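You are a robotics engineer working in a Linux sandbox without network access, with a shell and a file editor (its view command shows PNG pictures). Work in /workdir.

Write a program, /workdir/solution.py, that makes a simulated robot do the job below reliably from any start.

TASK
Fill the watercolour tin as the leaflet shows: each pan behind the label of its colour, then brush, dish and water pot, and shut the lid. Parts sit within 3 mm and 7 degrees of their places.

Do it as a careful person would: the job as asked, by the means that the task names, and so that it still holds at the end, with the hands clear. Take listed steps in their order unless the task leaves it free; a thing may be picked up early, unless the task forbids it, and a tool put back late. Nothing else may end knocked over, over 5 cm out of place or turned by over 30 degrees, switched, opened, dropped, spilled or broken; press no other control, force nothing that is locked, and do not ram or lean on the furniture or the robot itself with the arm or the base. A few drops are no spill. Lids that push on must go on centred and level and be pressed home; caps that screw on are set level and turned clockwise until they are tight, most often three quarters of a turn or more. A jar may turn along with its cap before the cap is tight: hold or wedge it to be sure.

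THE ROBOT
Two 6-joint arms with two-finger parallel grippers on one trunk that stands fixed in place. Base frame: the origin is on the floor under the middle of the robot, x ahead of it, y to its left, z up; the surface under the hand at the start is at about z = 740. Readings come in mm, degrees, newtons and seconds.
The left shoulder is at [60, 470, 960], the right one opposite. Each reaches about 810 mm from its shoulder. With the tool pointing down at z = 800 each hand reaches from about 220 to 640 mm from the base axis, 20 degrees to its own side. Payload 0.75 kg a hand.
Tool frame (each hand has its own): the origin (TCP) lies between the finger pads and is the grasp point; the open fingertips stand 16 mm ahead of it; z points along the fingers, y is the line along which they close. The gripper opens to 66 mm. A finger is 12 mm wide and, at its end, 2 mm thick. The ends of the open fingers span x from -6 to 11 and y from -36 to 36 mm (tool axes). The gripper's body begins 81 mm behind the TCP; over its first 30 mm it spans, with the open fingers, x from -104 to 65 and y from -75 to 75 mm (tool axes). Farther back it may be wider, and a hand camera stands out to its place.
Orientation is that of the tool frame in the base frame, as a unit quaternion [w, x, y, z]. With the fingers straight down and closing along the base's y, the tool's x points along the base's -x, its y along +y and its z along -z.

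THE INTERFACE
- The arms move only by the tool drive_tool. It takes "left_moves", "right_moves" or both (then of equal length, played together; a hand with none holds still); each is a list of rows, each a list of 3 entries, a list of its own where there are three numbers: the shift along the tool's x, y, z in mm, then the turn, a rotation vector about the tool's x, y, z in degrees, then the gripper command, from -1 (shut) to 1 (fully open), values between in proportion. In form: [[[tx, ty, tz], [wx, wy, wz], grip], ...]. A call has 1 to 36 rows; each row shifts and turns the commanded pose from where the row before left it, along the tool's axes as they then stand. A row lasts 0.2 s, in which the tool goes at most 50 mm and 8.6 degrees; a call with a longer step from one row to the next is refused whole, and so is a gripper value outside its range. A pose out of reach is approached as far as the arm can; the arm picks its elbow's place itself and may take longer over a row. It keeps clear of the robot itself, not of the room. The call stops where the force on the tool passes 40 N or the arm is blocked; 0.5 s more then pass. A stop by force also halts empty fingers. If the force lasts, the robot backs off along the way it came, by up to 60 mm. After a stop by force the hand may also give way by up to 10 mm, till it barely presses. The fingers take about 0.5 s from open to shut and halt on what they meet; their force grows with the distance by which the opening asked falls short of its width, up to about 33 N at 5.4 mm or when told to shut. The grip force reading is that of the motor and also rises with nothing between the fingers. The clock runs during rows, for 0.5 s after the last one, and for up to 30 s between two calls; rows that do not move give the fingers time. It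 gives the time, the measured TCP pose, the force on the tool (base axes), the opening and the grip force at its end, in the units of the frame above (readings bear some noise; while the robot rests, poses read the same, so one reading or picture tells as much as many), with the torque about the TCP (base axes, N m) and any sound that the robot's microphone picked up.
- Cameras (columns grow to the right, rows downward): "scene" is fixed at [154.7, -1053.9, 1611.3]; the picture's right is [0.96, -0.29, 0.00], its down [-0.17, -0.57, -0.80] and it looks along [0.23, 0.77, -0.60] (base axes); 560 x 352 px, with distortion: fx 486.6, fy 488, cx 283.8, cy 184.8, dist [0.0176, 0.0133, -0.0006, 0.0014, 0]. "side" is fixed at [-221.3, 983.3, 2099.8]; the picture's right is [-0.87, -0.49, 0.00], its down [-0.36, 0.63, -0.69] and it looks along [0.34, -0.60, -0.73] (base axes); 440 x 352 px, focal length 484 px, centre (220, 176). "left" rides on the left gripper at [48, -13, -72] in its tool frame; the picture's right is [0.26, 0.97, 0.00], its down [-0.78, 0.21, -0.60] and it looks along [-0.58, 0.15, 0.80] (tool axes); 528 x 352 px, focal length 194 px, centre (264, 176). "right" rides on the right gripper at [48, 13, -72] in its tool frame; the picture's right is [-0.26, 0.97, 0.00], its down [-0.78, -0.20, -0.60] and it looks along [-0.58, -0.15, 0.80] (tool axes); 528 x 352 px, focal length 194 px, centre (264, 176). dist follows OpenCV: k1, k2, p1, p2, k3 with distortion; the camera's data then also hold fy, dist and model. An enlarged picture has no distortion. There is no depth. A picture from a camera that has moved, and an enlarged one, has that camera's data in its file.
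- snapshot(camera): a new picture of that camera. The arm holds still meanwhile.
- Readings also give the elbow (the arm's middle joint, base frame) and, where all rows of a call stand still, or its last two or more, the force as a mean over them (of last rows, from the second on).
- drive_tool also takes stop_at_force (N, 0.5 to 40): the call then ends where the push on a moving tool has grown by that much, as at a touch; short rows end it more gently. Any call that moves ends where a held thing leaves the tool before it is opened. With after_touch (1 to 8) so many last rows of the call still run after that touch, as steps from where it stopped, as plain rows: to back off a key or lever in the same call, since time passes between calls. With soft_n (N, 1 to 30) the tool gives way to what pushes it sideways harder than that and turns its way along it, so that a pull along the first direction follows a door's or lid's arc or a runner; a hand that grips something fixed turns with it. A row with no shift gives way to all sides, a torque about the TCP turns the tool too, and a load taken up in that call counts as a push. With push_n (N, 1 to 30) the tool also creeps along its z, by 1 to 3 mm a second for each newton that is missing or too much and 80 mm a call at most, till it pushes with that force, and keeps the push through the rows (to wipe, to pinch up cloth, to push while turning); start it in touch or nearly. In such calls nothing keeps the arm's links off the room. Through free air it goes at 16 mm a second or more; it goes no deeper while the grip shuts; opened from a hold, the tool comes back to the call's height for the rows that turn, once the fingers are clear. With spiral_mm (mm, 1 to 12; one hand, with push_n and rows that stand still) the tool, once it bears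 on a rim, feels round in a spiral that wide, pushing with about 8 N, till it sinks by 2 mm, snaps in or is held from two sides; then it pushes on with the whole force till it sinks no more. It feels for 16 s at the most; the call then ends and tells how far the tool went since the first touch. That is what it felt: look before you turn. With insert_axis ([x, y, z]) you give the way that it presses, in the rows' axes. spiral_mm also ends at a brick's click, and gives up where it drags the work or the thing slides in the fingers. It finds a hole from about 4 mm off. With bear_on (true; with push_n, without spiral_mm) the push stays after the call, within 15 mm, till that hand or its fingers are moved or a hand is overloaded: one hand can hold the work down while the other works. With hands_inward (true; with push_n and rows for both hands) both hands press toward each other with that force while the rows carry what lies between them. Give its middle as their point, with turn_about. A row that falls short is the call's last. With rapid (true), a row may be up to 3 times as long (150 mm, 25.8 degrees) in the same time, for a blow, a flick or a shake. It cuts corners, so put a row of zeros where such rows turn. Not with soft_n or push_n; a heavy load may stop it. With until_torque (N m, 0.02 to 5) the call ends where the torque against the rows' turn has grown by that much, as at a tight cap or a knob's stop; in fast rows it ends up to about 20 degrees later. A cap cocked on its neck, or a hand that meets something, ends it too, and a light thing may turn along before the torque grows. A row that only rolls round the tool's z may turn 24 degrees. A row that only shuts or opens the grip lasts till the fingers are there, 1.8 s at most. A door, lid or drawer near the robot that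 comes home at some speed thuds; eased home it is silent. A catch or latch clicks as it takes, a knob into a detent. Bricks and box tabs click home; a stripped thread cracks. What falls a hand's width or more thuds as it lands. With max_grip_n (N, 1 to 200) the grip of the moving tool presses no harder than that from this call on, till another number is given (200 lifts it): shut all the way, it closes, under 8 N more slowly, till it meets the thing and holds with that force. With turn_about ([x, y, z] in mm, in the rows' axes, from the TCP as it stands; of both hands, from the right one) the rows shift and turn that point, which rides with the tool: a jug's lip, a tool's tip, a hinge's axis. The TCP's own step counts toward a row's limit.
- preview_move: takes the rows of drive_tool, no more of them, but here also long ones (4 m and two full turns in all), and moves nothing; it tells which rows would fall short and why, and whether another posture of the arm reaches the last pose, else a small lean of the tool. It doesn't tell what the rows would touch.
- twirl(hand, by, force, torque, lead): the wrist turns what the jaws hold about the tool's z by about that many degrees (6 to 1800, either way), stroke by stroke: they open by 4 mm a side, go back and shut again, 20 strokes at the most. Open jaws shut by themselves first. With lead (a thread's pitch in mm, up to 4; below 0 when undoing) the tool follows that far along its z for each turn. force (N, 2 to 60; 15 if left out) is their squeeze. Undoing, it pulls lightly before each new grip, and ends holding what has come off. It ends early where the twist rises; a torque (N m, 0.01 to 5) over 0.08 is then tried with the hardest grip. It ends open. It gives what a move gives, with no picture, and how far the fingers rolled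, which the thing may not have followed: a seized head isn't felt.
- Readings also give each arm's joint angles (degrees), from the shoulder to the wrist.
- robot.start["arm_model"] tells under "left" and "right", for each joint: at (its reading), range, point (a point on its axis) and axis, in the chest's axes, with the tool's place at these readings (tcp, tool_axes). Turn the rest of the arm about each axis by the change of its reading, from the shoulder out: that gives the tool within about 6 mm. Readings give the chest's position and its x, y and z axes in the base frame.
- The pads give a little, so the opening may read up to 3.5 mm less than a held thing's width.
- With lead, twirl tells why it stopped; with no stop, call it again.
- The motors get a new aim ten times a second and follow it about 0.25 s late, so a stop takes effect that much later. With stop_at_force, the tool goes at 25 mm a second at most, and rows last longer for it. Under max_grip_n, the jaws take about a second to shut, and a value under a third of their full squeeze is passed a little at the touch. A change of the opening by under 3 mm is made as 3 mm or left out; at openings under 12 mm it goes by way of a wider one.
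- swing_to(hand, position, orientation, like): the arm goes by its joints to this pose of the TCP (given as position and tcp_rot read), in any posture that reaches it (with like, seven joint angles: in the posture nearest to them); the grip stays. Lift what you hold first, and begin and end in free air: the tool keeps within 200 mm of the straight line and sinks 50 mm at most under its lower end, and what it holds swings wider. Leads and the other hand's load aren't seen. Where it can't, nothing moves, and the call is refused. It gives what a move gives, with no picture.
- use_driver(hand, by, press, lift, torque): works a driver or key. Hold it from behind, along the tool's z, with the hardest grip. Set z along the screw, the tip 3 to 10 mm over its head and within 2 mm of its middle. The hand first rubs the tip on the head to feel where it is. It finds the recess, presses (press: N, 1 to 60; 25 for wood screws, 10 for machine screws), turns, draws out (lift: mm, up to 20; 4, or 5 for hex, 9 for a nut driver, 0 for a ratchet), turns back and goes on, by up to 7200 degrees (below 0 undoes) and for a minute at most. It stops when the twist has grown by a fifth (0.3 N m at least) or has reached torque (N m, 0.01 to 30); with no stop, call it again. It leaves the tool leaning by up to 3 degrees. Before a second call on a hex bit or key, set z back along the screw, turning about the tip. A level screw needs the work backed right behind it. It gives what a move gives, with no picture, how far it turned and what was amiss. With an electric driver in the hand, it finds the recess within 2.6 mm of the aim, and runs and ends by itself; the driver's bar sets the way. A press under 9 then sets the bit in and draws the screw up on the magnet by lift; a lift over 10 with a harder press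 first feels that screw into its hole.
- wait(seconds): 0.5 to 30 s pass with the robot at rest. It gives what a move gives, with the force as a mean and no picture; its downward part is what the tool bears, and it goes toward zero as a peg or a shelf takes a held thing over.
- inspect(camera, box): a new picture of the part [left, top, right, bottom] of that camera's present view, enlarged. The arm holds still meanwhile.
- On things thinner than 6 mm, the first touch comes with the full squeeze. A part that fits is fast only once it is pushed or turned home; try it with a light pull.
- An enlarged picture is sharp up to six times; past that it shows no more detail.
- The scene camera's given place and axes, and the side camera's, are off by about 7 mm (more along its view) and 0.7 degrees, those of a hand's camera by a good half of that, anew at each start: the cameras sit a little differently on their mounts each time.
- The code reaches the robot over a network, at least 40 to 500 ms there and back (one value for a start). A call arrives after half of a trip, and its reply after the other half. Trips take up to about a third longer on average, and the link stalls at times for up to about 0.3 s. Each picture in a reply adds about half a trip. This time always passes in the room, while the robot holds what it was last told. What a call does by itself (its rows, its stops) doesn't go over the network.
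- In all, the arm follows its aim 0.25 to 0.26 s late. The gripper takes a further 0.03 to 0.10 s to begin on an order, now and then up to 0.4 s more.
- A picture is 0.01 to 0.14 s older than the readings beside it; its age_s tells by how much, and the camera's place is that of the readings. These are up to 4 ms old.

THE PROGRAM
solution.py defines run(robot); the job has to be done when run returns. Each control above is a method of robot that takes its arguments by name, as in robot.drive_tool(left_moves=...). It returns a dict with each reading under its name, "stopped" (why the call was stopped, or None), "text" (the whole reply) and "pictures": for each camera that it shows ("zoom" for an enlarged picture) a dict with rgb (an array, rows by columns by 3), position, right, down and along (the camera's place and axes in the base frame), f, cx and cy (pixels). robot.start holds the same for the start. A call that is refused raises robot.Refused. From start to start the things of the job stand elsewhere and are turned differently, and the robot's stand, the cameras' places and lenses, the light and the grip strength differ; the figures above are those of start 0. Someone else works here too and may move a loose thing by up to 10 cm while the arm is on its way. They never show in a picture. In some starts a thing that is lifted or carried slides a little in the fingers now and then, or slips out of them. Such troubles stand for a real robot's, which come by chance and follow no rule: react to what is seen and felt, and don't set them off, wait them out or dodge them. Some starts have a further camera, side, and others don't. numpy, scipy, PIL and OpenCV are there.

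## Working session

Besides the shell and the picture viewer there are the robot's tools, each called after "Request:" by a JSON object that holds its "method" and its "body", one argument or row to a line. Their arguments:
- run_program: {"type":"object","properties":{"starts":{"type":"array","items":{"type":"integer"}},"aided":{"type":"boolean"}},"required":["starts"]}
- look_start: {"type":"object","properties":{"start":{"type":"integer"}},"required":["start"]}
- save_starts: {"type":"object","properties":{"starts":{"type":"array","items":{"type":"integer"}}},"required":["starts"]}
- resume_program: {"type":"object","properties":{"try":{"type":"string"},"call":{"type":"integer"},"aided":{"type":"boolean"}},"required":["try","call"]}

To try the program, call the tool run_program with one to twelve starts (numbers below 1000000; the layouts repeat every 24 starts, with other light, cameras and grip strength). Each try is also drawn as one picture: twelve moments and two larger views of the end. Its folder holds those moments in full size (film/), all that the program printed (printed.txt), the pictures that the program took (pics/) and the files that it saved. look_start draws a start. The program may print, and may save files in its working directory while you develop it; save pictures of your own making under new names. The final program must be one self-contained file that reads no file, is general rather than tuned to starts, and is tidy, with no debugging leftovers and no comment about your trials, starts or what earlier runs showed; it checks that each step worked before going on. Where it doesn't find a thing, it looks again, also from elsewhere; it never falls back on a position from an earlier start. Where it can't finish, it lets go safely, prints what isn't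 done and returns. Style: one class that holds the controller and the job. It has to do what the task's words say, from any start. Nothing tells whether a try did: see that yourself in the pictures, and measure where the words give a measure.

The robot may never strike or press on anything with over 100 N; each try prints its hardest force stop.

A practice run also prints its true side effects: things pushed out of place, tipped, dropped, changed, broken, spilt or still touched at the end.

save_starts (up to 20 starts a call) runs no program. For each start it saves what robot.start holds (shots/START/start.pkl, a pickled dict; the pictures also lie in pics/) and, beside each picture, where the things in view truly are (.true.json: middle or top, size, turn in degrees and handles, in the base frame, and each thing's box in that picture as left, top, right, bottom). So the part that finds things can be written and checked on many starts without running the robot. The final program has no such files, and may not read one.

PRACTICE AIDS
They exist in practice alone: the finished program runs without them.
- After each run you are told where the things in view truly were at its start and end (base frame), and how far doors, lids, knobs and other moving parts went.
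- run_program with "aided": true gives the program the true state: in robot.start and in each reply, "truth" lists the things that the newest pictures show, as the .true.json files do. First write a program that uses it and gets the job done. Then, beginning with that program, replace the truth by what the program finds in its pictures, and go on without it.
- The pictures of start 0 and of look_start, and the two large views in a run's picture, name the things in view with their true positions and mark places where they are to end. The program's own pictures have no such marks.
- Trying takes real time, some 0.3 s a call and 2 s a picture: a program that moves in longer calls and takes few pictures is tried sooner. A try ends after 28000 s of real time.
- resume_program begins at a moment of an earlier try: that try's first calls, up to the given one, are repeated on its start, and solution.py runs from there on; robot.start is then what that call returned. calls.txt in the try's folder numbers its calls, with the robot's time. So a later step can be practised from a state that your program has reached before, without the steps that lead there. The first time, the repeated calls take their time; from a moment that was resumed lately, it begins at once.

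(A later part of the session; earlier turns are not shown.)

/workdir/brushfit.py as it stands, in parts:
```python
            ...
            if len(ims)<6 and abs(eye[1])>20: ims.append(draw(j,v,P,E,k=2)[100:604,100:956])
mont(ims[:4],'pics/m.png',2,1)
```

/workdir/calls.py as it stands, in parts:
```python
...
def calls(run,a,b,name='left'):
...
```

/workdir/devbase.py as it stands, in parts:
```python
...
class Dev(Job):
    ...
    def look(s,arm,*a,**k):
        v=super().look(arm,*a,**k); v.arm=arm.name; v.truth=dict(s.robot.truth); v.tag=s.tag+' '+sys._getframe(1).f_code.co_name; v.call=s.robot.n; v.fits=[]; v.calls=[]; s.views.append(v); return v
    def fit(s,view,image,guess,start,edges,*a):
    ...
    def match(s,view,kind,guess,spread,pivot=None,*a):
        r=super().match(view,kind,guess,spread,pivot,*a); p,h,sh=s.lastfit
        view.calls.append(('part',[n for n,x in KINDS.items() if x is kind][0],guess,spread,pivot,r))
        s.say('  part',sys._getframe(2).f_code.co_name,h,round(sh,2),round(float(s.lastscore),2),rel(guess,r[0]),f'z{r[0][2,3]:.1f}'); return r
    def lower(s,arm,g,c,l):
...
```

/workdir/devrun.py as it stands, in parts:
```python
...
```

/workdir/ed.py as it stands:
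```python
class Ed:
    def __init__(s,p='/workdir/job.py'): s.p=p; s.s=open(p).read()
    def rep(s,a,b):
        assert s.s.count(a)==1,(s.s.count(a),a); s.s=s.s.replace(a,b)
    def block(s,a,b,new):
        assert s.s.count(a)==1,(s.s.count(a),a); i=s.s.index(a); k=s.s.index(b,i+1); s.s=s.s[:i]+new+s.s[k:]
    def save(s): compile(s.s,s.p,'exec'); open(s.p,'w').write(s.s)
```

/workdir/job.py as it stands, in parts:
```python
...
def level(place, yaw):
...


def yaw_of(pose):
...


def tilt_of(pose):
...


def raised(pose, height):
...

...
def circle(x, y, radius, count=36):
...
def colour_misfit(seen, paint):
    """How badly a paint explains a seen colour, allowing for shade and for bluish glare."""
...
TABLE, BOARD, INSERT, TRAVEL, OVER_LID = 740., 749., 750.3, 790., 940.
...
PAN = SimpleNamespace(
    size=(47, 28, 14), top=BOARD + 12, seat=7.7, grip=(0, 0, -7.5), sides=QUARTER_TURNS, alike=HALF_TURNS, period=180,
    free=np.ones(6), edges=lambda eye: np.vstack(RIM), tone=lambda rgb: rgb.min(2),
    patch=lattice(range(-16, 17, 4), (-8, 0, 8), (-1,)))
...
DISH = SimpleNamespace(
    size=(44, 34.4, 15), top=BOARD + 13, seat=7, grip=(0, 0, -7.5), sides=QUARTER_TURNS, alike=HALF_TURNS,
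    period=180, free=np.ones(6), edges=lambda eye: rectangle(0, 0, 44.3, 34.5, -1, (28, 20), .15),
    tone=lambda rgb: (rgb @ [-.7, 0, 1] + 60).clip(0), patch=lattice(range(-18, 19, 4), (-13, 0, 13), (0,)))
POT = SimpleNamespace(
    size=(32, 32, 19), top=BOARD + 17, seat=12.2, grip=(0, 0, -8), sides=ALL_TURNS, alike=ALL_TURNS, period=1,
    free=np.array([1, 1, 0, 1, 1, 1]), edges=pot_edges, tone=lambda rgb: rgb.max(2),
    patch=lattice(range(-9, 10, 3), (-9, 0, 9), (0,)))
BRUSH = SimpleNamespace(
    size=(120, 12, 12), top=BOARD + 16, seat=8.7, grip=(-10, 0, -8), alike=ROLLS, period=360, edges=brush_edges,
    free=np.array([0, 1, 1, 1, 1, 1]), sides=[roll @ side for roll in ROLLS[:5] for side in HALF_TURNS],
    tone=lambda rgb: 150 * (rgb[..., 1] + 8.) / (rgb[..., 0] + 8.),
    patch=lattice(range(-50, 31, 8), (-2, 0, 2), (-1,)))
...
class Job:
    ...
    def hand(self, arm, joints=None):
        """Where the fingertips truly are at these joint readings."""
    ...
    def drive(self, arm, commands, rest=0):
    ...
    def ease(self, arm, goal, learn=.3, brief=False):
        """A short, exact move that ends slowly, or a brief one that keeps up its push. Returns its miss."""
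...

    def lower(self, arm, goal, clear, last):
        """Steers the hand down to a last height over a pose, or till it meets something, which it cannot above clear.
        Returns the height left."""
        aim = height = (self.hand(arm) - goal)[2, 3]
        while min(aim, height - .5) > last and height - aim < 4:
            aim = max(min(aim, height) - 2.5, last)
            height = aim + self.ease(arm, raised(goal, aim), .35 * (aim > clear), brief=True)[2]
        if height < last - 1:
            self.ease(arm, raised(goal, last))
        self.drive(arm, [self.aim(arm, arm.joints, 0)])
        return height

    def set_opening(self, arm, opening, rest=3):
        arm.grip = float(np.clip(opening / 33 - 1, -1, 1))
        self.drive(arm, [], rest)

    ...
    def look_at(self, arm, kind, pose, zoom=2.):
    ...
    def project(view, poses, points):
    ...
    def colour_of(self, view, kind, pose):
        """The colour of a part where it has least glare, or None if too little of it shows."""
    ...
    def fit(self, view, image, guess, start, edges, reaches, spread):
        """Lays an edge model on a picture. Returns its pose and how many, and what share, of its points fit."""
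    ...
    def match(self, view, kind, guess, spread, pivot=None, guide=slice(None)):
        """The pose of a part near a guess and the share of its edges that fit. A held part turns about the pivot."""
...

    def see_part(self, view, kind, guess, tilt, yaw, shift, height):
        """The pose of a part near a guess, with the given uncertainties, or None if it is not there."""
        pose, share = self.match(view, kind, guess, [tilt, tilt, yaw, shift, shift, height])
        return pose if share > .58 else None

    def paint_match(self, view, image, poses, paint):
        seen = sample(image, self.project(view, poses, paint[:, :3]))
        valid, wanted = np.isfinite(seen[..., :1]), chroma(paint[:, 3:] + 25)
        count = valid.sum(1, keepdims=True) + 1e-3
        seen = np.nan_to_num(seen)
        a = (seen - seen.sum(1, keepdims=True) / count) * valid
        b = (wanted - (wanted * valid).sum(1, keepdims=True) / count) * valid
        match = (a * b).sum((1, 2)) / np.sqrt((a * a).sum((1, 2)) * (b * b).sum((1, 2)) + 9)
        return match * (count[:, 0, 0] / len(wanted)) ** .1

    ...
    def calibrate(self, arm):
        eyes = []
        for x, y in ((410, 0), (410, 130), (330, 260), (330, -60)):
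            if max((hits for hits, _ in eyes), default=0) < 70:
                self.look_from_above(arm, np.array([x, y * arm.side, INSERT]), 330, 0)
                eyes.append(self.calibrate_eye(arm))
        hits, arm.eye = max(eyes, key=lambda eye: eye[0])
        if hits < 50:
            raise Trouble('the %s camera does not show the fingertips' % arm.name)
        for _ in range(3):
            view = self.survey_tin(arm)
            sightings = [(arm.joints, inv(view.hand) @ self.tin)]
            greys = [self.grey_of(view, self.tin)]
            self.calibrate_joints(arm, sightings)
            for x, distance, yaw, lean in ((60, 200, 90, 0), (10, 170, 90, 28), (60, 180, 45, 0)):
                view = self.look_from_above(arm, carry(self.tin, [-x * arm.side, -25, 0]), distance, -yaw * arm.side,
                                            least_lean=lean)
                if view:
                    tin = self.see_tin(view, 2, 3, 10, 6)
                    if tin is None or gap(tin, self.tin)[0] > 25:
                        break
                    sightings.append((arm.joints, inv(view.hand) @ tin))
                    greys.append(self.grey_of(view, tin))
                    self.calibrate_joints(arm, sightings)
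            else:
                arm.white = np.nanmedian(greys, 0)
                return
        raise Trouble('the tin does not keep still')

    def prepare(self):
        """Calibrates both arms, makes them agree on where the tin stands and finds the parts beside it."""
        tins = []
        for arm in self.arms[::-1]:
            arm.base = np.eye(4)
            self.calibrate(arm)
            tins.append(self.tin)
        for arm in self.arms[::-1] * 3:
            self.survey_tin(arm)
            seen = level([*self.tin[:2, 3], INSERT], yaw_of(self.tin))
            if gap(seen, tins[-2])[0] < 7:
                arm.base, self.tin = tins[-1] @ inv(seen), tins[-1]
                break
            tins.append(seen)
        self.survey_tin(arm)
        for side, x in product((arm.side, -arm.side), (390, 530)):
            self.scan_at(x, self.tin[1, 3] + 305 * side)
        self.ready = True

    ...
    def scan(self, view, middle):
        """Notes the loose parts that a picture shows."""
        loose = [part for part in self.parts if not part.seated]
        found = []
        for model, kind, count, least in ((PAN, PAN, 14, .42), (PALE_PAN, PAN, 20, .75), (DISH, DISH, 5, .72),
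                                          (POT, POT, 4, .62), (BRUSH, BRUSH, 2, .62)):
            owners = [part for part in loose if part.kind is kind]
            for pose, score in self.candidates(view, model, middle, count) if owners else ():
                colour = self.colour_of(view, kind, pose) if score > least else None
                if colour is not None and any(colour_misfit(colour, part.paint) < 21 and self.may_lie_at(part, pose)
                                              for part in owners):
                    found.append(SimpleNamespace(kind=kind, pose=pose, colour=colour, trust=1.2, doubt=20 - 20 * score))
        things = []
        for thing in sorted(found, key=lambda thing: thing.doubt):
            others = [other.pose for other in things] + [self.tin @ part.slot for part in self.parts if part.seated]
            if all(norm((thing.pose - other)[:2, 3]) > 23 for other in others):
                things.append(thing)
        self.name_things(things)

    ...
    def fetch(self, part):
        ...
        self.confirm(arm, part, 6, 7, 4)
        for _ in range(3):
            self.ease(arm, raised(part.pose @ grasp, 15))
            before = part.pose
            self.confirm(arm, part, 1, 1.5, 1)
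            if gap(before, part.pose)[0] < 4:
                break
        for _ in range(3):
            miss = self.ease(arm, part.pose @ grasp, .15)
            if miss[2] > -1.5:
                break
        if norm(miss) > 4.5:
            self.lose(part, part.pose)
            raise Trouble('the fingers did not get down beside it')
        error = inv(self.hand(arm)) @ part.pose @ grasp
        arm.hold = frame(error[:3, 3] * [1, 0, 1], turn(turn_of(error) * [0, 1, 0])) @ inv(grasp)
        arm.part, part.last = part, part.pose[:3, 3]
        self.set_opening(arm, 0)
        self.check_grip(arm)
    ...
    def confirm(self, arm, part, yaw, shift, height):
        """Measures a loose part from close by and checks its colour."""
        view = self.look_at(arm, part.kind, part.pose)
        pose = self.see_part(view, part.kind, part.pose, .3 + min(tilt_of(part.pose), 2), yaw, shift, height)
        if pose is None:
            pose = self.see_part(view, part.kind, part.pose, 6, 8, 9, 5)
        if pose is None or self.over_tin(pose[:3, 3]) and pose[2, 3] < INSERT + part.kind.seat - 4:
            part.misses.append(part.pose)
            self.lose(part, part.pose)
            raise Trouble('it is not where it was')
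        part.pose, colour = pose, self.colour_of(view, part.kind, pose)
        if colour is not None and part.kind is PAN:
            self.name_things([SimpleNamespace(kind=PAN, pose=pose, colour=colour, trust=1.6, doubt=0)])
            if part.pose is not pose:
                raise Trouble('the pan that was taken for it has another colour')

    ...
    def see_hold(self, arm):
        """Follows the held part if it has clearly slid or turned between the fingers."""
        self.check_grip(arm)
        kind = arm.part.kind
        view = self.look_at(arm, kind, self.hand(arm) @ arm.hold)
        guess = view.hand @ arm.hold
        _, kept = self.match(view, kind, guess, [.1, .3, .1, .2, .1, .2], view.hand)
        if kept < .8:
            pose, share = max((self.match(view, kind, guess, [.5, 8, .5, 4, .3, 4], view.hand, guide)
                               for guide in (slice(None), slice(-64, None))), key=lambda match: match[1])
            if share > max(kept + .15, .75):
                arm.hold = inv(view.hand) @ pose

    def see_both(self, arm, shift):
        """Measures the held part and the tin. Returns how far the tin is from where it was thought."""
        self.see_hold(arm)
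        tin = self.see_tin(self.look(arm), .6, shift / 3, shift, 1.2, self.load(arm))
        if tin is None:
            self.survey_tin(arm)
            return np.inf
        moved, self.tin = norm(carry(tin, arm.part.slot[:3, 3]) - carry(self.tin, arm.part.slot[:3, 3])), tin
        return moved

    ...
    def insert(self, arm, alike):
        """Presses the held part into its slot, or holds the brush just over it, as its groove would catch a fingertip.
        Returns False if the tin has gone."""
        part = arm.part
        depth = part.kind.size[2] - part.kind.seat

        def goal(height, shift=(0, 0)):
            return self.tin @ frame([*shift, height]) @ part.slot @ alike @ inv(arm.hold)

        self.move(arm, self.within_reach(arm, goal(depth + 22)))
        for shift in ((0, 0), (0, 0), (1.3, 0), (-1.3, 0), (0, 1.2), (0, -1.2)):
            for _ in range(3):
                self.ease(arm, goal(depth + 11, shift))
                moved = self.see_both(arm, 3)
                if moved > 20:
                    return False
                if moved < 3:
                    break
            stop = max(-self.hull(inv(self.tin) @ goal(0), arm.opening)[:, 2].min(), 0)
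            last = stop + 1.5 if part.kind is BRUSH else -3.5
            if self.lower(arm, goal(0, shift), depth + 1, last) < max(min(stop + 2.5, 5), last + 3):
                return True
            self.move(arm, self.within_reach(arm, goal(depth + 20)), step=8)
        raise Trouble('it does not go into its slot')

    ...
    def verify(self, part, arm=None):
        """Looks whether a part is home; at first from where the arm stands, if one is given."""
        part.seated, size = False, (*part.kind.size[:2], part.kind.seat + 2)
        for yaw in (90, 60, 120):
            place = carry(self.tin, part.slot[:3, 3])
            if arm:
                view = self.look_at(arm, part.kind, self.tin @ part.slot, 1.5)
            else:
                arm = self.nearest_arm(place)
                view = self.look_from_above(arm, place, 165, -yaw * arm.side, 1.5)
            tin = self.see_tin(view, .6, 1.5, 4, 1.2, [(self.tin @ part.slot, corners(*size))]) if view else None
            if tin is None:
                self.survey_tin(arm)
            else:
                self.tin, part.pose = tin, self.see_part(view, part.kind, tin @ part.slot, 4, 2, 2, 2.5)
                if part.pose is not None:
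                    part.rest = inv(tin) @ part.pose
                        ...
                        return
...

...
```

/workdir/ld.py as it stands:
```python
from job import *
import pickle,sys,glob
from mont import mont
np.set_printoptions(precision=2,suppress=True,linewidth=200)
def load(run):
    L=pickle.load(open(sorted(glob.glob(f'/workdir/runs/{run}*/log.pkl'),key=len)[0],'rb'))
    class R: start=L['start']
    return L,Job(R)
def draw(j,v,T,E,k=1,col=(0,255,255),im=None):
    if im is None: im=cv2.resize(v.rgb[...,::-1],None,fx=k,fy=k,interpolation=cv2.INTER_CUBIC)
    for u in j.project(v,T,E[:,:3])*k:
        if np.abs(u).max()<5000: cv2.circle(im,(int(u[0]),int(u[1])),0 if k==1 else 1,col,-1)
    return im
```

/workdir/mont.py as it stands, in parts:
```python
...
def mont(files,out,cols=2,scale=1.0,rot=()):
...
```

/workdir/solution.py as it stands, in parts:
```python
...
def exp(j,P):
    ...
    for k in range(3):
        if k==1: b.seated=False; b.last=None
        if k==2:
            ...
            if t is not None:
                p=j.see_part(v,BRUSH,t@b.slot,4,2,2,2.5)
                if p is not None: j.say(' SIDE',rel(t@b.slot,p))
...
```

```bash
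cd /workdir && python3 - <<'E'
from ld import *
K=dict(BRUSH=(BRUSH,(100,42,48)),DISH=(DISH,(76,105,125)),POT=(POT,(62,66,70)))
out={k:[] for k in K}
for f in sorted(glob.glob('runs/03[135]*/log.pkl')):
    L,j=load(f[5:-8])
    for i,v in enumerate(L['views']):
        for c in v.calls:
            if c[0]=='part' and c[1] in K and c[4] is None and c[-1][1]>.58 and v.calls[0][0]!='tin':
                col=j.colour_of(v,K[c[1]][0],c[-1][0])
                if col is not None: out[c[1]].append((round(colour_misfit(col,K[c[1]][1])),f[5:-8],i))
for k in K: print(k,len(out[k]),sorted(out[k],reverse=True)[:6])
E
```

```text
BRUSH 111 [(26, '033_start5', 136), (11, '035_start16', 37), (10, '035_start4', 19), (10, '035_start16', 46), (10, '033_start5', 129), (9, '035_start5', 52)]
DISH 17 [(13, '031_start4', 137), (12, '033_start5', 227), (12, '033_start4', 142), (10, '033_start13', 158), (9, '033_start6', 138), (9, '033_start6', 137)]
POT 14 [(22, '033_start13', 166), (21, '033_start6', 152), (19, '033_start4', 155), (16, '033_start6', 151), (15, '031_start4', 150), (14, '033_start4', 154)]
```

```bash
cd /workdir && python3 - <<'E'
from ed import Ed
e=Ed()
e.rep("grip=(-10, 0, -8)","grip=(-10, 0, -9)")
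e.block("    def see_part(self","    def paint_match",'''    def see_part(self, view, kind, least, enough, *trials):
        """The pose of a part by the best of several matches, each with a handicap, or None if none fits."""
        best = least, None
        for handicap, *trial in trials:
            if best[0] < enough:
                pose, share = self.match(view, kind, *trial)
                best = max(best, (share - handicap, pose), key=lambda fit: fit[0])
        return best[1]

''')
e.block("        view = self.look_at(arm, part.kind, part.pose)\n","        if pose is None or self.over_tin",'''        kind, view = part.kind, self.look_at(arm, part.kind, part.pose)
        tilt = .3 + min(tilt_of(part.pose), 2)
        on_mat = level([*part.pose[:2, 3], TABLE + kind.size[2]], yaw_of(part.pose))
        pose = self.see_part(view, kind, .56, .96 if kind is BRUSH else .6,
                             (0, part.pose, [tilt, tilt, yaw, shift, shift, height]),
                             (.03, on_mat, [.3, .3, 8, 9, 9, 2]), (.12, part.pose, [6, 6, 8, 9, 9, 5]))
''')
e.rep("pose[2, 3] < INSERT + part.kind.seat - 4:","pose[2, 3] < INSERT + kind.seat - 4:")
e.rep("""self.colour_of(view, part.kind, pose)
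        if colour is not None and part.kind is PAN:""","""self.colour_of(view, kind, pose)
        if colour is not None and kind is PAN:""")
e.block("        kind = arm.part.kind\n        view = self.look_at","    def see_both",'''        kind, hand = arm.part.kind, self.hand(arm)
        guess, loose = hand @ arm.hold, [.5, 8, .5, 4, .3, 4]
        pose = self.see_part(self.look_at(arm, kind, guess), kind, .6, .8, (0, guess, [.1, .3, .1, .2, .1, .2], hand),
                             (.1, guess, [.1, .3, .1, 4, .1, .2], hand), (.15, guess, loose, hand),
                             (.15, guess, loose, hand, slice(-64, None)))
        if pose is not None:
            arm.hold = inv(hand) @ pose

''')
e.rep("""                self.tin, part.pose = tin, self.see_part(view, part.kind, tin @ part.slot, 4, 2, 2, 2.5)
""","""                self.tin = tin
                part.pose = self.see_part(view, part.kind, .58, 1, (0, tin @ part.slot, [4, 4, 2, 2, 2, 2.5]))
""")
e.block("    def lower(self, arm, goal, clear, last):","    def set_opening",'''    def lower(self, arm, goal, clear, last):
        """Steers the hand down to a last height over a pose, or till it meets something, which it cannot above clear.
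        Returns the height left."""
        aim = height = (self.hand(arm) - goal)[2, 3]
        while height > last + .8 and height - aim < 4:
            aim = min(aim, height) - min(height - last, 2.5)
            height = aim + self.ease(arm, raised(goal, aim), .35 * (aim > clear), brief=True)[2]
        if height < last - 1.5:
            self.ease(arm, raised(goal, last))
        self.drive(arm, [self.aim(arm, arm.joints, 0)])
        return height

''')
e.rep("""        for _ in range(3):
            miss = self.ease(arm, part.pose @ grasp, .15)
            if miss[2] > -1.5:
                break
        if norm(miss) > 4.5:
""","""        self.ease(arm, part.pose @ grasp, .15)
        if self.lower(arm, part.pose @ grasp, np.inf, 0) > 3.5:
""")
e.rep("last = stop + 1.5 if","last = stop + 2 if")
e.save()
e=Ed('/workdir/devbase.py')
e.rep("sys._getframe(2).f_code.co_name,h,round(sh,2)","sys._getframe(2).f_code.co_name,h,round(sh,2)")
e.rep("v.tag=s.tag+' '+sys._getframe(1).f_code.co_name","v.tag=s.tag+' '+sys._getframe(1+(sys._getframe(1).f_code.co_name=='look_at')).f_code.co_name")
e.save()
E
sed -i 's/p=j.see_part(v,BRUSH,t@b.slot,4,2,2,2.5)/p=j.see_part(v,BRUSH,.58,1,(0,t@b.slot,[4,4,2,2,2,2.5]))/; s/if k==1: b.seated=False; b.last=None/if k==1: continue/' solution.py; awk 'length>120' job.py
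```

```text
(no output)
```

Request:
{"method": "run_program", "body": {
  "starts": [5,6,16,4],
  "aided": true
}}

```text
start 5: the program ran to its end; ended at 266 s after 137 calls; force stops 0; side effects: none; picture: runs/036_start5/film.png
truly, at the start (base frame, mm): watercolour tin middle [496.0, -10.0, 747.0], turned -85.0 degrees; teal refill pan middle [314.0, 281.0, 756.0], turned -77.0 degrees; red refill pan middle [334.0, 199.0, 756.0], turned -77.0 degrees; white refill pan middle [365.0, 312.0, 756.0], turned 3.0 degrees; yellow refill pan middle [394.0, 214.0, 756.0], turned -77.0 degrees; brown refill pan middle [435.0, 310.0, 756.0], turned -77.0 degrees; pink refill pan middle [454.0, 228.0, 756.0], turned -77.0 degrees; blue refill pan middle [495.0, 324.0, 756.0], turned -77.0 degrees; orange refill pan middle [515.0, 243.0, 756.0], turned -77.0 degrees; green refill pan middle [354.0, -222.0, 756.0], turned -176.0 degrees; purple refill pan middle [371.0, -321.0, 756.0], turned -90.0 degrees; travel brush middle [557.0, -273.0, 760.0], turned 1.0 degrees; small blue dish middle [458.0, -237.0, 756.0], turned -90.0 degrees; little water pot middle [459.0, -321.0, 758.0], turned -90.0 degrees; pan board middle [415.0, 262.0, 744.0], turned -77.0 degrees; brush board middle [464.0, -279.0, 749.0], turned -90.0 degrees
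truly, at the end (base frame, mm): watercolour tin middle [496.0, -10.0, 747.0], turned -85.0 degrees; teal refill pan middle [314.0, 281.0, 756.0], turned -77.0 degrees; red refill pan middle [334.0, 199.0, 756.0], turned -77.0 degrees; white refill pan middle [365.0, 312.0, 756.0], turned 3.0 degrees; yellow refill pan middle [394.0, 214.0, 756.0], turned -77.0 degrees; brown refill pan middle [435.0, 310.0, 756.0], turned -77.0 degrees; pink refill pan middle [454.0, 228.0, 756.0], turned -77.0 degrees; blue refill pan middle [495.0, 324.0, 756.0], turned -77.0 degrees; orange refill pan middle [515.0, 243.0, 756.0], turned -77.0 degrees; green refill pan middle [355.0, -222.0, 756.0], turned -176.0 degrees; purple refill pan middle [371.0, -321.0, 756.0], turned -90.0 degrees; travel brush middle [542.0, 55.0, 753.0], turned 5.0 degrees; small blue dish middle [459.0, -237.0, 756.0], turned -90.0 degrees; little water pot middle [459.0, -321.0, 758.0], turned -90.0 degrees; watercolour tin lid middle [641.0, 3.0, 802.0], turned to 135.0 degrees (shut 0.0, open 135.0); pan board middle [415.0, 262.0, 744.0], turned -77.0 degrees
truly, parts that move: watercolour tin lid turns from 0 (shut) to 135 (open) degrees: 135 at the start, 135 to 135 on the way, 135 at the end
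real 196s cpu 37s

start 6: the program ran to its end; ended at 224 s after 116 calls; force stops 0; side effects: none; picture: runs/036_start6/film.png
truly, at the start (base frame, mm): watercolour tin middle [485.0, 0.0, 747.0], turned -105.0 degrees; teal refill pan middle [317.0, 314.0, 756.0], turned -90.0 degrees; red refill pan middle [318.0, 230.0, 756.0], turned -90.0 degrees; white refill pan middle [379.0, 314.0, 756.0], turned -90.0 degrees; yellow refill pan middle [380.0, 230.0, 756.0], turned -90.0 degrees; brown refill pan middle [441.0, 314.0, 756.0], turned -90.0 degrees; pink refill pan middle [442.0, 230.0, 756.0], turned -90.0 degrees; blue refill pan middle [503.0, 314.0, 756.0], turned -90.0 degrees; orange refill pan middle [500.0, 214.0, 756.0], turned 132.0 degrees; green refill pan middle [351.0, -228.0, 756.0], turned -86.0 degrees; purple refill pan middle [356.0, -312.0, 756.0], turned -86.0 degrees; travel brush middle [539.0, -254.0, 760.0], turned 5.0 degrees; small blue dish middle [457.0, -240.0, 756.0], turned 157.0 degrees; little water pot middle [444.0, -307.0, 758.0], turned -86.0 degrees; pan board middle [411.0, 272.0, 744.0], turned -90.0 degrees; brush board middle [446.0, -265.0, 749.0], turned -86.0 degrees
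truly, at the end (base frame, mm): watercolour tin middle [485.0, 0.0, 747.0], turned -105.0 degrees; teal refill pan middle [317.0, 314.0, 756.0], turned -90.0 degrees; red refill pan middle [318.0, 230.0, 756.0], turned -90.0 degrees; white refill pan middle [379.0, 314.0, 756.0], turned -90.0 degrees; yellow refill pan middle [380.0, 230.0, 756.0], turned -90.0 degrees; brown refill pan middle [441.0, 314.0, 756.0], turned -90.0 degrees; pink refill pan middle [442.0, 230.0, 756.0], turned -90.0 degrees; blue refill pan middle [503.0, 314.0, 756.0], turned -90.0 degrees; orange refill pan middle [500.0, 214.0, 756.0], turned 132.0 degrees; green refill pan middle [350.0, -228.0, 756.0], turned -87.0 degrees; purple refill pan middle [355.0, -312.0, 756.0], turned -87.0 degrees; travel brush middle [557.0, 67.0, 756.0], turned -9.0 degrees; small blue dish middle [456.0, -240.0, 756.0], turned 157.0 degrees; little water pot middle [443.0, -307.0, 758.0], turned -87.0 degrees; watercolour tin lid middle [626.0, -39.0, 802.0], turned to 135.0 degrees (shut 0.0, open 135.0); napkin middle [789.0, 105.0, 768.0], its own corners [[679.0, 57.0, 790.0], [814.0, 76.0, 740.0], [849.0, 120.0, 821.0], [737.0, 23.0, 763.0]], 25% lying open
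truly, parts that move: watercolour tin lid turns from 0 (shut) to 135 (open) degrees: 135 at the start, 135 to 135 on the way, 135 at the end
brush: the fingers did not get down beside it
aside: the fingers did not get down beside it
real 175s cpu 43s

start 16: the program ran to its end; ended at 288 s after 142 calls; force stops 0; side effects: none; picture: runs/036_start16/film.png
truly, at the start (base frame, mm): watercolour tin middle [489.0, 6.0, 747.0], turned -74.0 degrees; teal refill pan middle [314.0, 312.0, 756.0], turned -81.0 degrees; red refill pan middle [313.0, 240.0, 756.0], turned -45.0 degrees; white refill pan middle [375.0, 322.0, 756.0], turned -81.0 degrees; yellow refill pan middle [388.0, 239.0, 756.0], turned -81.0 degrees; brown refill pan middle [436.0, 332.0, 756.0], turned -81.0 degrees; pink refill pan middle [449.0, 249.0, 756.0], turned -81.0 degrees; blue refill pan middle [511.0, 357.0, 756.0], turned 136.0 degrees; orange refill pan middle [524.0, 249.0, 756.0], turned 81.0 degrees; green refill pan middle [373.0, -219.0, 756.0], turned -91.0 degrees; purple refill pan middle [369.0, -290.0, 756.0], turned 121.0 degrees; travel brush middle [558.0, -260.0, 760.0], turned 0.0 degrees; small blue dish middle [461.0, -221.0, 756.0], turned -91.0 degrees; little water pot middle [459.0, -305.0, 758.0], turned -91.0 degrees; pan board middle [412.0, 285.0, 744.0], turned -81.0 degrees; brush board middle [465.0, -263.0, 749.0], turned -91.0 degrees
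truly, at the end (base frame, mm): watercolour tin middle [491.0, 6.0, 747.0], turned -75.0 degrees; teal refill pan middle [314.0, 312.0, 756.0], turned -81.0 degrees; red refill pan middle [313.0, 240.0, 756.0], turned -45.0 degrees; white refill pan middle [375.0, 322.0, 756.0], turned -81.0 degrees; yellow refill pan middle [388.0, 239.0, 756.0], turned -81.0 degrees; brown refill pan middle [436.0, 332.0, 756.0], turned -81.0 degrees; pink refill pan middle [449.0, 249.0, 756.0], turned -81.0 degrees; blue refill pan middle [511.0, 357.0, 756.0], turned 136.0 degrees; orange refill pan middle [524.0, 249.0, 756.0], turned 81.0 degrees; green refill pan middle [373.0, -219.0, 756.0], turned -91.0 degrees; purple refill pan middle [370.0, -291.0, 756.0], turned 121.0 degrees; travel brush middle [525.0, 78.0, 753.0], turned -165.0 degrees; small blue dish middle [462.0, -221.0, 756.0], turned -91.0 degrees; little water pot middle [460.0, -305.0, 758.0], turned -91.0 degrees; watercolour tin lid middle [631.0, 45.0, 802.0], turned to 135.0 degrees (shut 0.0, open 135.0); pan board middle [412.0, 285.0, 744.0], turned -81.0 degrees
truly, parts that move: watercolour tin lid turns from 0 (shut) to 135 (open) degrees: 135 at the start, 135 to 135 on the way, 135 at the end
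real 203s cpu 38s

start 4: the program ran to its end; ended at 284 s after 145 calls; force stops 0; side effects: none; picture: runs/036_start4/film.png
truly, at the start (base frame, mm): watercolour tin middle [435.0, -159.0, 747.0], turned -88.0 degrees; teal refill pan middle [317.0, 168.0, 756.0], turned -55.0 degrees; red refill pan middle [312.0, 84.0, 756.0], turned -103.0 degrees; white refill pan middle [392.0, 152.0, 756.0], turned -103.0 degrees; yellow refill pan middle [373.0, 70.0, 756.0], turned -103.0 degrees; brown refill pan middle [452.0, 137.0, 756.0], turned -103.0 degrees; pink refill pan middle [433.0, 56.0, 756.0], turned -103.0 degrees; blue refill pan middle [527.0, 131.0, 756.0], turned -53.0 degrees; orange refill pan middle [493.0, 42.0, 756.0], turned -103.0 degrees; green refill pan middle [391.0, -366.0, 756.0], turned -93.0 degrees; purple refill pan middle [386.0, -449.0, 756.0], turned -93.0 degrees; travel brush middle [574.0, -412.0, 760.0], turned -2.0 degrees; small blue dish middle [479.0, -370.0, 756.0], turned -93.0 degrees; little water pot middle [461.0, -438.0, 758.0], turned -100.0 degrees; pan board middle [412.0, 104.0, 744.0], turned -103.0 degrees; brush board middle [481.0, -412.0, 749.0], turned -93.0 degrees
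truly, at the end (base frame, mm): watercolour tin middle [436.0, -159.0, 747.0], turned -88.0 degrees; teal refill pan middle [317.0, 168.0, 756.0], turned -55.0 degrees; red refill pan middle [312.0, 84.0, 756.0], turned -103.0 degrees; white refill pan middle [392.0, 152.0, 756.0], turned -103.0 degrees; yellow refill pan middle [373.0, 70.0, 756.0], turned -103.0 degrees; brown refill pan middle [452.0, 137.0, 756.0], turned -103.0 degrees; pink refill pan middle [433.0, 56.0, 756.0], turned -103.0 degrees; blue refill pan middle [527.0, 131.0, 756.0], turned -53.0 degrees; orange refill pan middle [493.0, 42.0, 756.0], turned -103.0 degrees; green refill pan middle [390.0, -366.0, 756.0], turned -93.0 degrees; purple refill pan middle [386.0, -449.0, 756.0], turned -93.0 degrees; travel brush middle [485.0, -71.0, 756.0], turned 95.0 degrees; small blue dish middle [478.0, -370.0, 756.0], turned -93.0 degrees; little water pot middle [461.0, -438.0, 758.0], turned -100.0 degrees; watercolour tin lid middle [581.0, -154.0, 802.0], turned to 135.0 degrees (shut 0.0, open 135.0); folded yellow t-shirt middle [431.0, 411.0, 792.0], turned -90.0 degrees
truly, parts that move: watercolour tin lid turns from 0 (shut) to 135 (open) degrees: 135 at the start, 135 to 135 on the way, 135 at the end
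brush: the fingers did not get down beside it
brush: the fingers did not get down beside it
real 222s cpu 50s
```

```bash
cd /workdir && for s in 4 6; do echo "== $s"; awk '/INSTALL brush/{f=1} f' runs/036_start$s/trace.txt | grep -vE "plan [0-9]+ 200|SIDE VIEW|tin verify OK" | sed 's/ dyaw.*//' | cut -c1-150 | head -64; done; for s in 5 16; do grep -E "HOME|LETGO|lower" runs/036_start$s/trace.txt | sed 's/ dyaw.*//' | cut -c1-150; done
```

```text
== 4
[40 v17 93s] INSTALL brush
[40 v17 93s]  plan 0 5.6 ('right', 0, 0) True 0.0s
[43 v18 107s]   part confirm 132 1.0 0.26 [-0.6 -0.3  1.3] [-0.  -0.  -0.3] z766.3
[44 v18 110s]   ease fetch z772.3 [-1.3  0.9 -0.2] [-2.4, 0.7, -1.0] 
[45 v19 110s]   part confirm 114 0.86 0.24 [-0.1 -0.5  0.3] [-0.   0.   0.1] z766.6
[45 v19 110s]   part confirm 69 0.52 0.18 [-3.1  0.7  0.5] [ 0.   0.  -0.8] z752.5
[45 v19 110s]   part confirm 108 0.82 0.24 [ 0.  -0.5 -0.4] [ 0.  -3.1 -0.4] z765.9
[46 v19 114s]   ease fetch z757.6 [1.6 0.3 4.1] [-4.2, 0.3, 6.8] 
[49 v19 117s]   lower 4.1 last 0 (1.4 0.4 2.6|6) (1.4 0.3 5.0|10)
[49 v19 117s] TROUBLE the fingers did not get down beside it 24.0
[51 v19 120s] INSTALL brush
[53 v20 122s] scan blue:531,125,126/6 teal:321,163,126/7 green:394,-369,87/7 brown:455,132,78/4 white:394,146,78/4 yellow:376,63,78/5 orange:498,34,78
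[53 v20 122s]  plan 0 5.6 ('right', 0, 0) True 0.0s
[55 v21 130s]   part confirm 132 1.0 0.26 [-0.2  0.4  1.5] [ 0.  -0.  -0.4] z766.5
[56 v21 133s]   ease fetch z772.5 [-1.4  0.   0. ] [-4.9, -0.6, -0.3] 
[57 v22 133s]   part confirm 120 0.91 0.24 [-0.2 -0.4  0.3] [-0.  0.  0.] z766.8
[57 v22 133s]   part confirm 68 0.52 0.2 [-3.2  0.9  0.4] [ 0.   0.  -0.6] z752.4
[57 v22 133s]   part confirm 116 0.88 0.24 [-0.1 -0.4  0.8] [-0.   0.  -0.1] z767.2
[58 v22 137s]   ease fetch z757.8 [2.  0.2 4.2] [1.0, 0.2, 6.4] 
[61 v22 140s]   lower 4.1 last 0 (1.9 0.2 2.4|10) (1.8 0.1 4.9|10)
[61 v22 140s] TROUBLE the fingers did not get down beside it 24.0
[63 v22 143s] INSTALL brush
[65 v23 146s] scan blue:531,125,126/6 teal:321,163,126/7 green:391,-368,87/3 brown:455,132,78/4 white:394,146,78/4 yellow:376,63,78/5 orange:498,34,78
[65 v23 146s]  plan 0 6.1 ('right', 0, 0) True 0.0s
[67 v24 158s]   part confirm 109 0.83 0.23 [0.3 0.2 4. ] [ 0.   0.  -0.4] z769.0
[67 v24 158s]   part confirm 94 0.71 0.2 [-14.6   1.7   1.2] [ 0.   0.  -0.8] z753.2
[67 v24 158s]   part confirm 115 0.87 0.24 [0.5 0.5 1.1] [ 0.   3.2 -0.2] z766.1
[68 v24 162s]   ease fetch z775.0 [-1.6 -0.9 -1.3] [1.4, -0.1, -0.7] 
[69 v25 162s]   part confirm 110 0.83 0.22 [ 0.3  0.1 -0.1] [ 0.   0.  -0.1] z768.9
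[69 v25 162s]   part confirm 69 0.52 0.17 [-17.6   2.4   1.6] [0. 0. 1.] z753.6
[69 v25 162s]   part confirm 114 0.86 0.22 [ 1.4  0.2 -1. ] [0.  1.7 0. ] z768.0
[70 v25 165s]   ease fetch z759.9 [-0.2 -0.2 -0.3] [-6.2, -1.9, 0.4] 
[71 v25 166s]   lower -0.3 last 0 
[74 v26 170s]   part see_hold 55 0.62 0.13 [ 0. -0. -0.] [ 0. -0.  0.] z796.3
[74 v26 170s]   part see_hold 50 0.56 0.15 [ 1.8 -0.  -0. ] [0. 0. 0.] z796.3
[74 v26 170s]   part see_hold 66 0.74 0.15 [ 1.8 -0.  -0. ] [0.  1.1 0.2] z796.3
[74 v26 170s]   part see_hold 70 0.75 0.18 [ 1.8 -0.  -0. ] [0.  1.1 0.2] z796.3
[76 v27 177s]   part see_hold 66 0.75 0.17 [ 0.  0. -0.] [-0. -0. -0.] z795.5
[76 v27 177s]   part see_hold 56 0.64 0.18 [0.2 0.  0. ] [-0.  0. -0.] z795.5
[76 v27 177s]   part see_hold 66 0.75 0.19 [2.3 0.  0.2] [-0.   1.2 -0. ] z795.7
[76 v27 177s]   part see_hold 62 0.7 0.2 [-5.9  0.   0.3] [ 0.  -4.2 -0.2] z795.9
[77 v28 177s]   tin see_both OK 178 0.94 0.33 [ 0.9 -2.  -0.5] [-0.5 -0.3  0. ] z750.1 tilt0.2
[79 v28 183s]   ease insert z764.2 [-1.6 -2.3 -5.9] [-1.2, -1.5, -1.7] 
[80 v29 183s]   part see_hold 66 0.75 0.17 [ 0. -0. -0.] [ 0. -0.  0.] z767.3
[80 v29 183s]   part see_hold 66 0.75 0.17 [ 0.2 -0.  -0. ] [ 0. -0.  0.] z767.3
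[80 v29 183s]   part see_hold 67 0.75 0.17 [ 0.2 -0.   0. ] [ 0.  -0.1  0.1] z767.3
[80 v29 183s]   part see_hold 69 0.76 0.17 [ 0.2 -0.   0. ] [ 0.  -0.1  0.1] z767.3
[81 v30 183s]   tin see_both OK 149 0.96 0.34 [-0.6 -0.5 -1.2] [-0.1  0.  -0.2] z749.0 tilt0.1
[85 v30 188s]   lower 6.8 last 2.4 (0.6 -0.2 0.4|2) (1.7 1.3 2.3|8) (1.6 1.3 4.6|7)
[87 v30 193s]   ease insert z762.9 [-0.4 -0.2  0.8] [-5.8, -5.3, -0.3] 
[88 v31 193s]   part see_hold 68 0.76 0.17 [ 0.  0. -0.] [-0. -0.  0.] z772.8
[88 v31 193s]   part see_hold 70 0.79 0.17 [ 0.1 -0.  -0. ] [-0.  -0.1  0. ] z772.8
[88 v31 193s]   part see_hold 70 0.79 0.17 [ 0.1  0.  -0. ] [-0.  -0.5 -0. ] z772.8
[88 v31 193s]   part see_hold 73 0.79 0.16 [ 0.1  0.  -0. ] [-0.  -0.6 -0. ] z772.8
[89 v32 193s]   tin see_both OK 157 0.95 0.33 [-0.1 -0.2  0.1] [ 0. -0. -0.] z749.1 tilt0.2
[94 v32 199s]   lower 2.2 last 2.4 (-0.4 -0.4 -3.1|2) (0.9 0.6 0.2|2) (0.1 -0.1 0.3|3) (0.3 0.0 0.1|10)
[97 v32 204s]   LETGO calls 3 rose 33.3 at [-0.1  0.3  2.4] tilt 0
[98 v33 204s]   part verify 116 0.88 0.29 [-0.3  0.5  1.2] [ 0.   3.3 -0.1] z758.7
[98 v33 204s]  HOME brush [-0.3  0.5  1.2] [ 0.   3.3 -0.1] TRUE [484.0, -73.0, 756.0] tilt 87 off [-24.1   0.2]
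[100 v34 209s]   tin exp OK 151 0.96 0.23 [-0.5  0.2  0.4] [-0.1  0.1  0.1] z749.5 tilt0.2
[100 v34 209s]   part exp 118 0.89 0.34 [-0.5  0.7  0.7] [ 0.   1.9 -0.3] z758.6
[100 v34 209s]  SIDE [-0.5  0.7  0.7] [ 0.   1.9 -0.3]
[100 v34 209s]  plan 0 25.8 ('right', 0, 180) True 0.1s
[102 v35 213s]   part confirm 117 0.89 0.27 [ 0.4 -0.1 -0.3] [-0.   0.1 -0.2] z758.3
== 6
[40 v17 87s] INSTALL brush
[40 v17 87s]  plan 16 36.0 ('right', 0, 0) False 0.3s
[43 v18 101s]   part confirm 103 1.0 0.24 [-0.7 -0.6  0.5] [-0.   0.  -1.1] z765.5
[44 v18 104s]   ease fetch z771.5 [-0.9 -0.8 -0.9] [-1.7, -2.5, -0.7] 
[45 v19 104s]   part confirm 125 1.0 0.24 [-0.  -0.1  0.3] [-0.  0.  0.] z765.8
[46 v19 107s]   ease fetch z756.8 [0.8 0.4 3.7] [-1.7, -0.2, 1.9] 
[49 v19 110s]   lower 3.7 last 0 (1.4 0.5 2.6|5) (1.5 0.6 5.0|11)
[49 v19 110s] TROUBLE the fingers did not get down beside it 24.1
[51 v19 112s] INSTALL brush
[53 v20 114s] scan blue:503,308,93/8 teal:317,305,90/13 brown:444,306,90/6 white:378,305,90/8 yellow:382,221,90/10 orange:502,206,132/10 red:319,220,9
[53 v20 114s]  plan 16 39.9 ('right', 10, 0) False 0.2s
[55 v21 126s]   part confirm 113 0.86 0.27 [0.6 1.  2. ] [ 0.   0.  -1.2] z767.0
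[55 v21 126s]   part confirm 85 0.64 0.23 [-12.2   1.    1.2] [ 0.   0.  -1.5] z753.2
[55 v21 126s]   part confirm 114 0.86 0.27 [1.4 1.  1.3] [ 0.   1.5 -1.2] z766.3
[56 v21 130s]   ease fetch z773.1 [-0.9 -0.4 -0.7] [-4.0, -1.7, 0.3] 
[57 v22 130s]   part confirm 102 0.79 0.23 [ 0.2 -0.1  0. ] [-0.   0.   0.1] z767.1
[57 v22 130s]   part confirm 56 0.42 0.19 [-13.8   0.8   1.4] [-0.   0.   0.7] z753.4
[57 v22 130s]   part confirm 115 0.87 0.24 [ 1.3 -0.1  0.1] [0.  0.9 0.1] z767.1
[58 v22 133s]   ease fetch z758.1 [-0.1  0.1  1.2] [-1.1, -0.5, -0.6] 
[60 v22 135s]   lower -0.1 last 0 (-0.2 0.8 -0.1|3)
[63 v23 138s]   part see_hold 24 0.38 0.1 [-0.  0.  0.] [-0.  0. -0.] z795.3
[63 v23 138s]   part see_hold 38 0.59 0.1 [1.2 0.  0. ] [-0.  0. -0.] z795.3
[63 v23 138s]   part see_hold 41 0.62 0.1 [1.4 0.2 1.3] [-0.   0.2 -0. ] z796.6
[63 v23 138s]   part see_hold 48 0.62 0.14 [1.4 0.3 1.4] [-0.   0.3 -0. ] z796.7
[65 v24 145s]   part see_hold 31 0.48 0.08 [-0.  0.  0.] [-0.  0. -0.] z794.2
[65 v24 145s]   part see_hold 44 0.67 0.08 [-0.5  0.   0. ] [-0.  0. -0.] z794.2
[65 v24 145s]   part see_hold 48 0.7 0.08 [-0.3  0.2  1.1] [-0.   0.3 -0.1] z795.3
[65 v24 145s]   part see_hold 56 0.77 0.12 [-0.3  0.2  1.1] [-0.   0.2 -0.1] z795.3
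[66 v25 145s]   tin see_both OK 251 0.97 0.34 [-0.9  0.2  0.7] [0.1 0.2 0.1] z750.4 tilt0.3
[68 v25 150s]   ease set_down z739.1 [0.5 0.  3.6] [-4.4, -7.8, 2.1] 
[71 v25 155s]   LETGO calls 3 rose 32.6 at [  90.6 -170.6   -5.6] tilt 0
[72 v26 155s]   part confirm 116 0.88 0.32 [-0.1  2.1  1. ] [ 0.   0.  -0.3] z752.9
[72 v26 155s]   part confirm 116 0.88 0.32 [-0.1  2.1  0.9] [ 0.   0.  -0.3] z752.9
[72 v26 155s]   part confirm 118 0.89 0.32 [0.4 1.9 2.8] [ 0.  -1.1 -0.4] z754.7
[72 v26 155s] INSTALL brush
[72 v26 155s]  plan 0 28.3 ('left', 8, 180) True 0.2s
[75 v27 164s]   part confirm 106 0.8 0.35 [ 0.  -0.7 -2.3] [-0.   0.   0.3] z750.6
[75 v27 164s]   part confirm 104 0.79 0.35 [-0.1 -0.7  0.1] [-0.  0. -0.] z752.1
[75 v27 164s]   part confirm 118 0.89 0.35 [-0.4 -0.8  0.2] [-0.   4.6  0.4] z753.2
[76 v27 168s]   ease fetch z757.3 [-0.2  1.2  0.4] [-5.5, 6.5, -0.1] 
[77 v28 168s]   part confirm 103 0.78 0.34 [-0.5 -0.2 -0.2] [-0.  0.  0.] z750.4
[77 v28 168s]   part confirm 99 0.75 0.34 [-0.6 -0.4  0.6] [-0.   0.  -0.1] z752.6
[77 v28 168s]   part confirm 118 0.89 0.34 [-0.9 -0.4  2.1] [-0.   3.9  0.2] z752.7
[78 v28 171s]   ease fetch z742.1 [-0.3 -1.3  1.3] [4.5, -6.9, -0.9] 
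[82 v28 177s]   lower -1.6 last 0 (-0.9 -1.3 1.8|1) (-1.3 0.2 0.2|4) (-0.1 -0.3 -0.4|-2)
[85 v29 180s]   part see_hold 60 0.63 0.25 [ 0.1 -0.  -0. ] [0. 0. 0.] z776.1
[85 v29 180s]   part see_hold 58 0.61 0.24 [ 0.1 -0.   0. ] [0. 0. 0.] z776.1
[85 v29 180s]   part see_hold 80 0.85 0.25 [-0.1  0.   1. ] [0.  2.5 0.1] z777.1
[85 v29 180s]   part see_hold 80 0.84 0.24 [-0.1  0.   1. ] [0.  2.5 0.1] z777.1
[87 v30 182s]   part see_hold 70 0.75 0.23 [-0. -0. -0.] [ 0. -0.  0.] z793.0
[87 v30 182s]   part see_hold 70 0.75 0.23 [-0. -0. -0.] [ 0. -0.  0.] z793.0
[87 v30 182s]   part see_hold 73 0.78 0.23 [ 0.   0.  -0.6] [ 0.  -0.1  0.1] z792.5
[87 v30 182s]   part see_hold 74 0.76 0.21 [ 0.   0.  -0.6] [ 0.  -0.1  0.1] z792.5
[88 v31 182s]   tin see_both OK 200 0.93 0.33 [0.6 1.6 0.4] [-0.   0.2 -0. ] z750.6 tilt0.2
[90 v31 187s]   ease insert z764.0 [-1.6 -0.2 -2.2] [7.5, -7.1, -0.5] 
[91 v32 187s]   part see_hold 85 0.93 0.22 [ 0. -0. -0.] [ 0. -0.  0.] z771.3
[92 v33 187s]   tin see_both OK 121 0.97 0.34 [ 1.1 -0.9 -0.2] [-0.1 -0.1 -0. ] z750.4 tilt0.1
[96 v33 192s]   lower 6.7 last 6.5 (0.1 1.3 -0.5|2) (-0.5 1.2 1.1|4) (0.9 -0.5 1.4|4)
[99 v33 196s]   LETGO calls 3 rose 32.9 at [ 0.2 -1.6  6.3] tilt 22
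[100 v34 196s]   part verify 118 0.89 0.29 [1.4 0.5 0.4] [ 0.   2.5 -0.4] z759.3
[100 v34 196s]  HOME brush [1.4 0.5 0.4] [ 0.   2.5 -0.4] TRUE [557.0, 67.0, 756.0] tilt 87 off [-23.3   0.4]
[102 v35 201s]   tin exp OK 55 0.43 0.11 [-0.1 -0.3  0.1] [-0.1  0.1 -0.1] z749.9 tilt0.3
[102 v35 201s]   part exp 118 0.89 0.33 [0.4 0.4 1.3] [ 0.   1.8 -0.7] z760.2
[102 v35 201s]  SIDE [0.4 0.4 1.3] [ 0.   1.8 -0.7]
[49 v19 122s]   lower 3.0 last 0 (1.1 0.4 2.3|4) (1.9 0.5 4.4|15)
[60 v22 141s]   LETGO calls 3 rose 33.7 at [  30.7 -169.8   -5.8] tilt 2
[69 v25 162s]   lower -1.6 last 0 (1.3 -1.8 2.4|-0)
[85 v30 183s]   lower 0.8 last 2 (-0.6 -0.2 2.0|2) (0.2 0.2 -1.2|2) (-0.3 0.4 0.1|3) (0.4 -0.0 0.3|3) (-0.1 0.3 -0.9|4)
[88 v30 188s]   LETGO calls 3 rose 31.7 at [-0.8 -1.5  1.1] tilt 18
[89 v31 188s]  HOME brush [-0.2  0.5  0.2] [0.  0.3 0. ] TRUE [543.0, 55.0, 753.0] tilt 90 off [-0.6  0.7]
[99 v34 209s]   lower 3.5 last 0 (0.2 -1.0 2.5|5) (0.4 -1.0 4.9|8)
[110 v37 227s]   LETGO calls 3 rose 33.6 at [  29.9 -169.7   -6.2] tilt 15
[117 v40 238s]   lower -0.8 last 0 
[131 v45 256s]   lower 3.3 last 4.1 (0.5 -0.4 0.5|2) (-1.2 0.3 -2.0|1) (-0.3 -0.2 -0.8|2)
[134 v45 261s]   LETGO calls 3 rose 29.9 at [ 0.4 -1.2  4.1] tilt 18
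[135 v46 261s]  HOME brush [ 0.6 -0.4  0. ] [-0.   0.2  0.1] TRUE [542.0, 55.0, 753.0] tilt 90 off [-0.6 -0.3]
[49 v19 126s]   lower 2.8 last 0 (1.3 0.5 2.2|3) (1.7 0.4 4.5|14)
[60 v22 147s]   LETGO calls 3 rose 32.8 at [  30.1 -168.1   -6.7] tilt 0
[70 v25 170s]   lower -2.9 last 0 (-0.7 1.5 -2.9|-4) (0.0 -0.2 -0.8|-1)
[87 v30 193s]   lower 3.7 last 3.1 (0.9 -1.3 1.1|2) (-0.2 -0.0 -0.1|1) (0.3 -1.0 1.4|3) (-0.2 -0.4 2.0|2) (0.2 -0.5 3.1|4) (1.0 -1.0 3.7|7)
[90 v30 199s]   LETGO calls 3 rose 32.4 at [ 1.4 -0.5  3.6] tilt 12
[91 v31 199s]  HOME brush [1.1 0.4 1. ] [0.  0.8 0.1] TRUE [524.0, 77.0, 753.0] tilt 90 off [1.5 1.4]
[102 v34 221s]   lower 1.8 last 0 (0.8 -0.2 2.0|4) (1.1 -0.3 3.8|12) (1.3 -0.3 5.7|13)
[113 v37 240s]   LETGO calls 3 rose 36.0 at [  30.6 -170.8   -6.1] tilt 8
[122 v40 257s]   lower -2.2 last 0 (-1.4 -0.6 -2.2|2) (0.2 1.5 -2.3|-1)
[136 v45 277s]   lower 5.6 last 5.0 (-0.4 0.3 -2.4|1) (-0.0 0.2 -0.2|3) (-0.8 0.4 -0.7|3)
[139 v45 282s]   LETGO calls 3 rose 36.7 at [-0.5 -1.7  5.4] tilt 11
[140 v46 282s]  HOME brush [0.2 0.2 0.8] [ 0.   0.7 -0.1] TRUE [525.0, 78.0, 753.0] tilt 90 off [-0.6 -0.3]
```

```bash
cd /workdir && python3 - <<'E'
from ld import *
ims=[]
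for run,idx in (('036_start4',(18,19,24,33)),('036_start6',(19,34))):
    L,j=load(run)
    for i in idx:
        v=L['views'][i]; im=v.rgb[...,::-1].copy(); p=v.calls[-1][-1][0] if 'verify' in v.tag else v.calls[0][-1][0]
        for x in range(-60,61,10):
            u=j.project(v,p,[[x,0,0]])[0]; cv2.putText(im,str(x),(int(u[0]),int(u[1])),0,.35,(0,255,255)); cv2.circle(im,(int(u[0]),int(u[1])),1,(0,255,0),-1)
        cv2.putText(im,f'{run} {i} {v.tag}',(4,14),0,.5,(0,255,255)); ims.append(im)
mont(ims,'pics/m.png',3,1)
E
```

```text
(no output)
```

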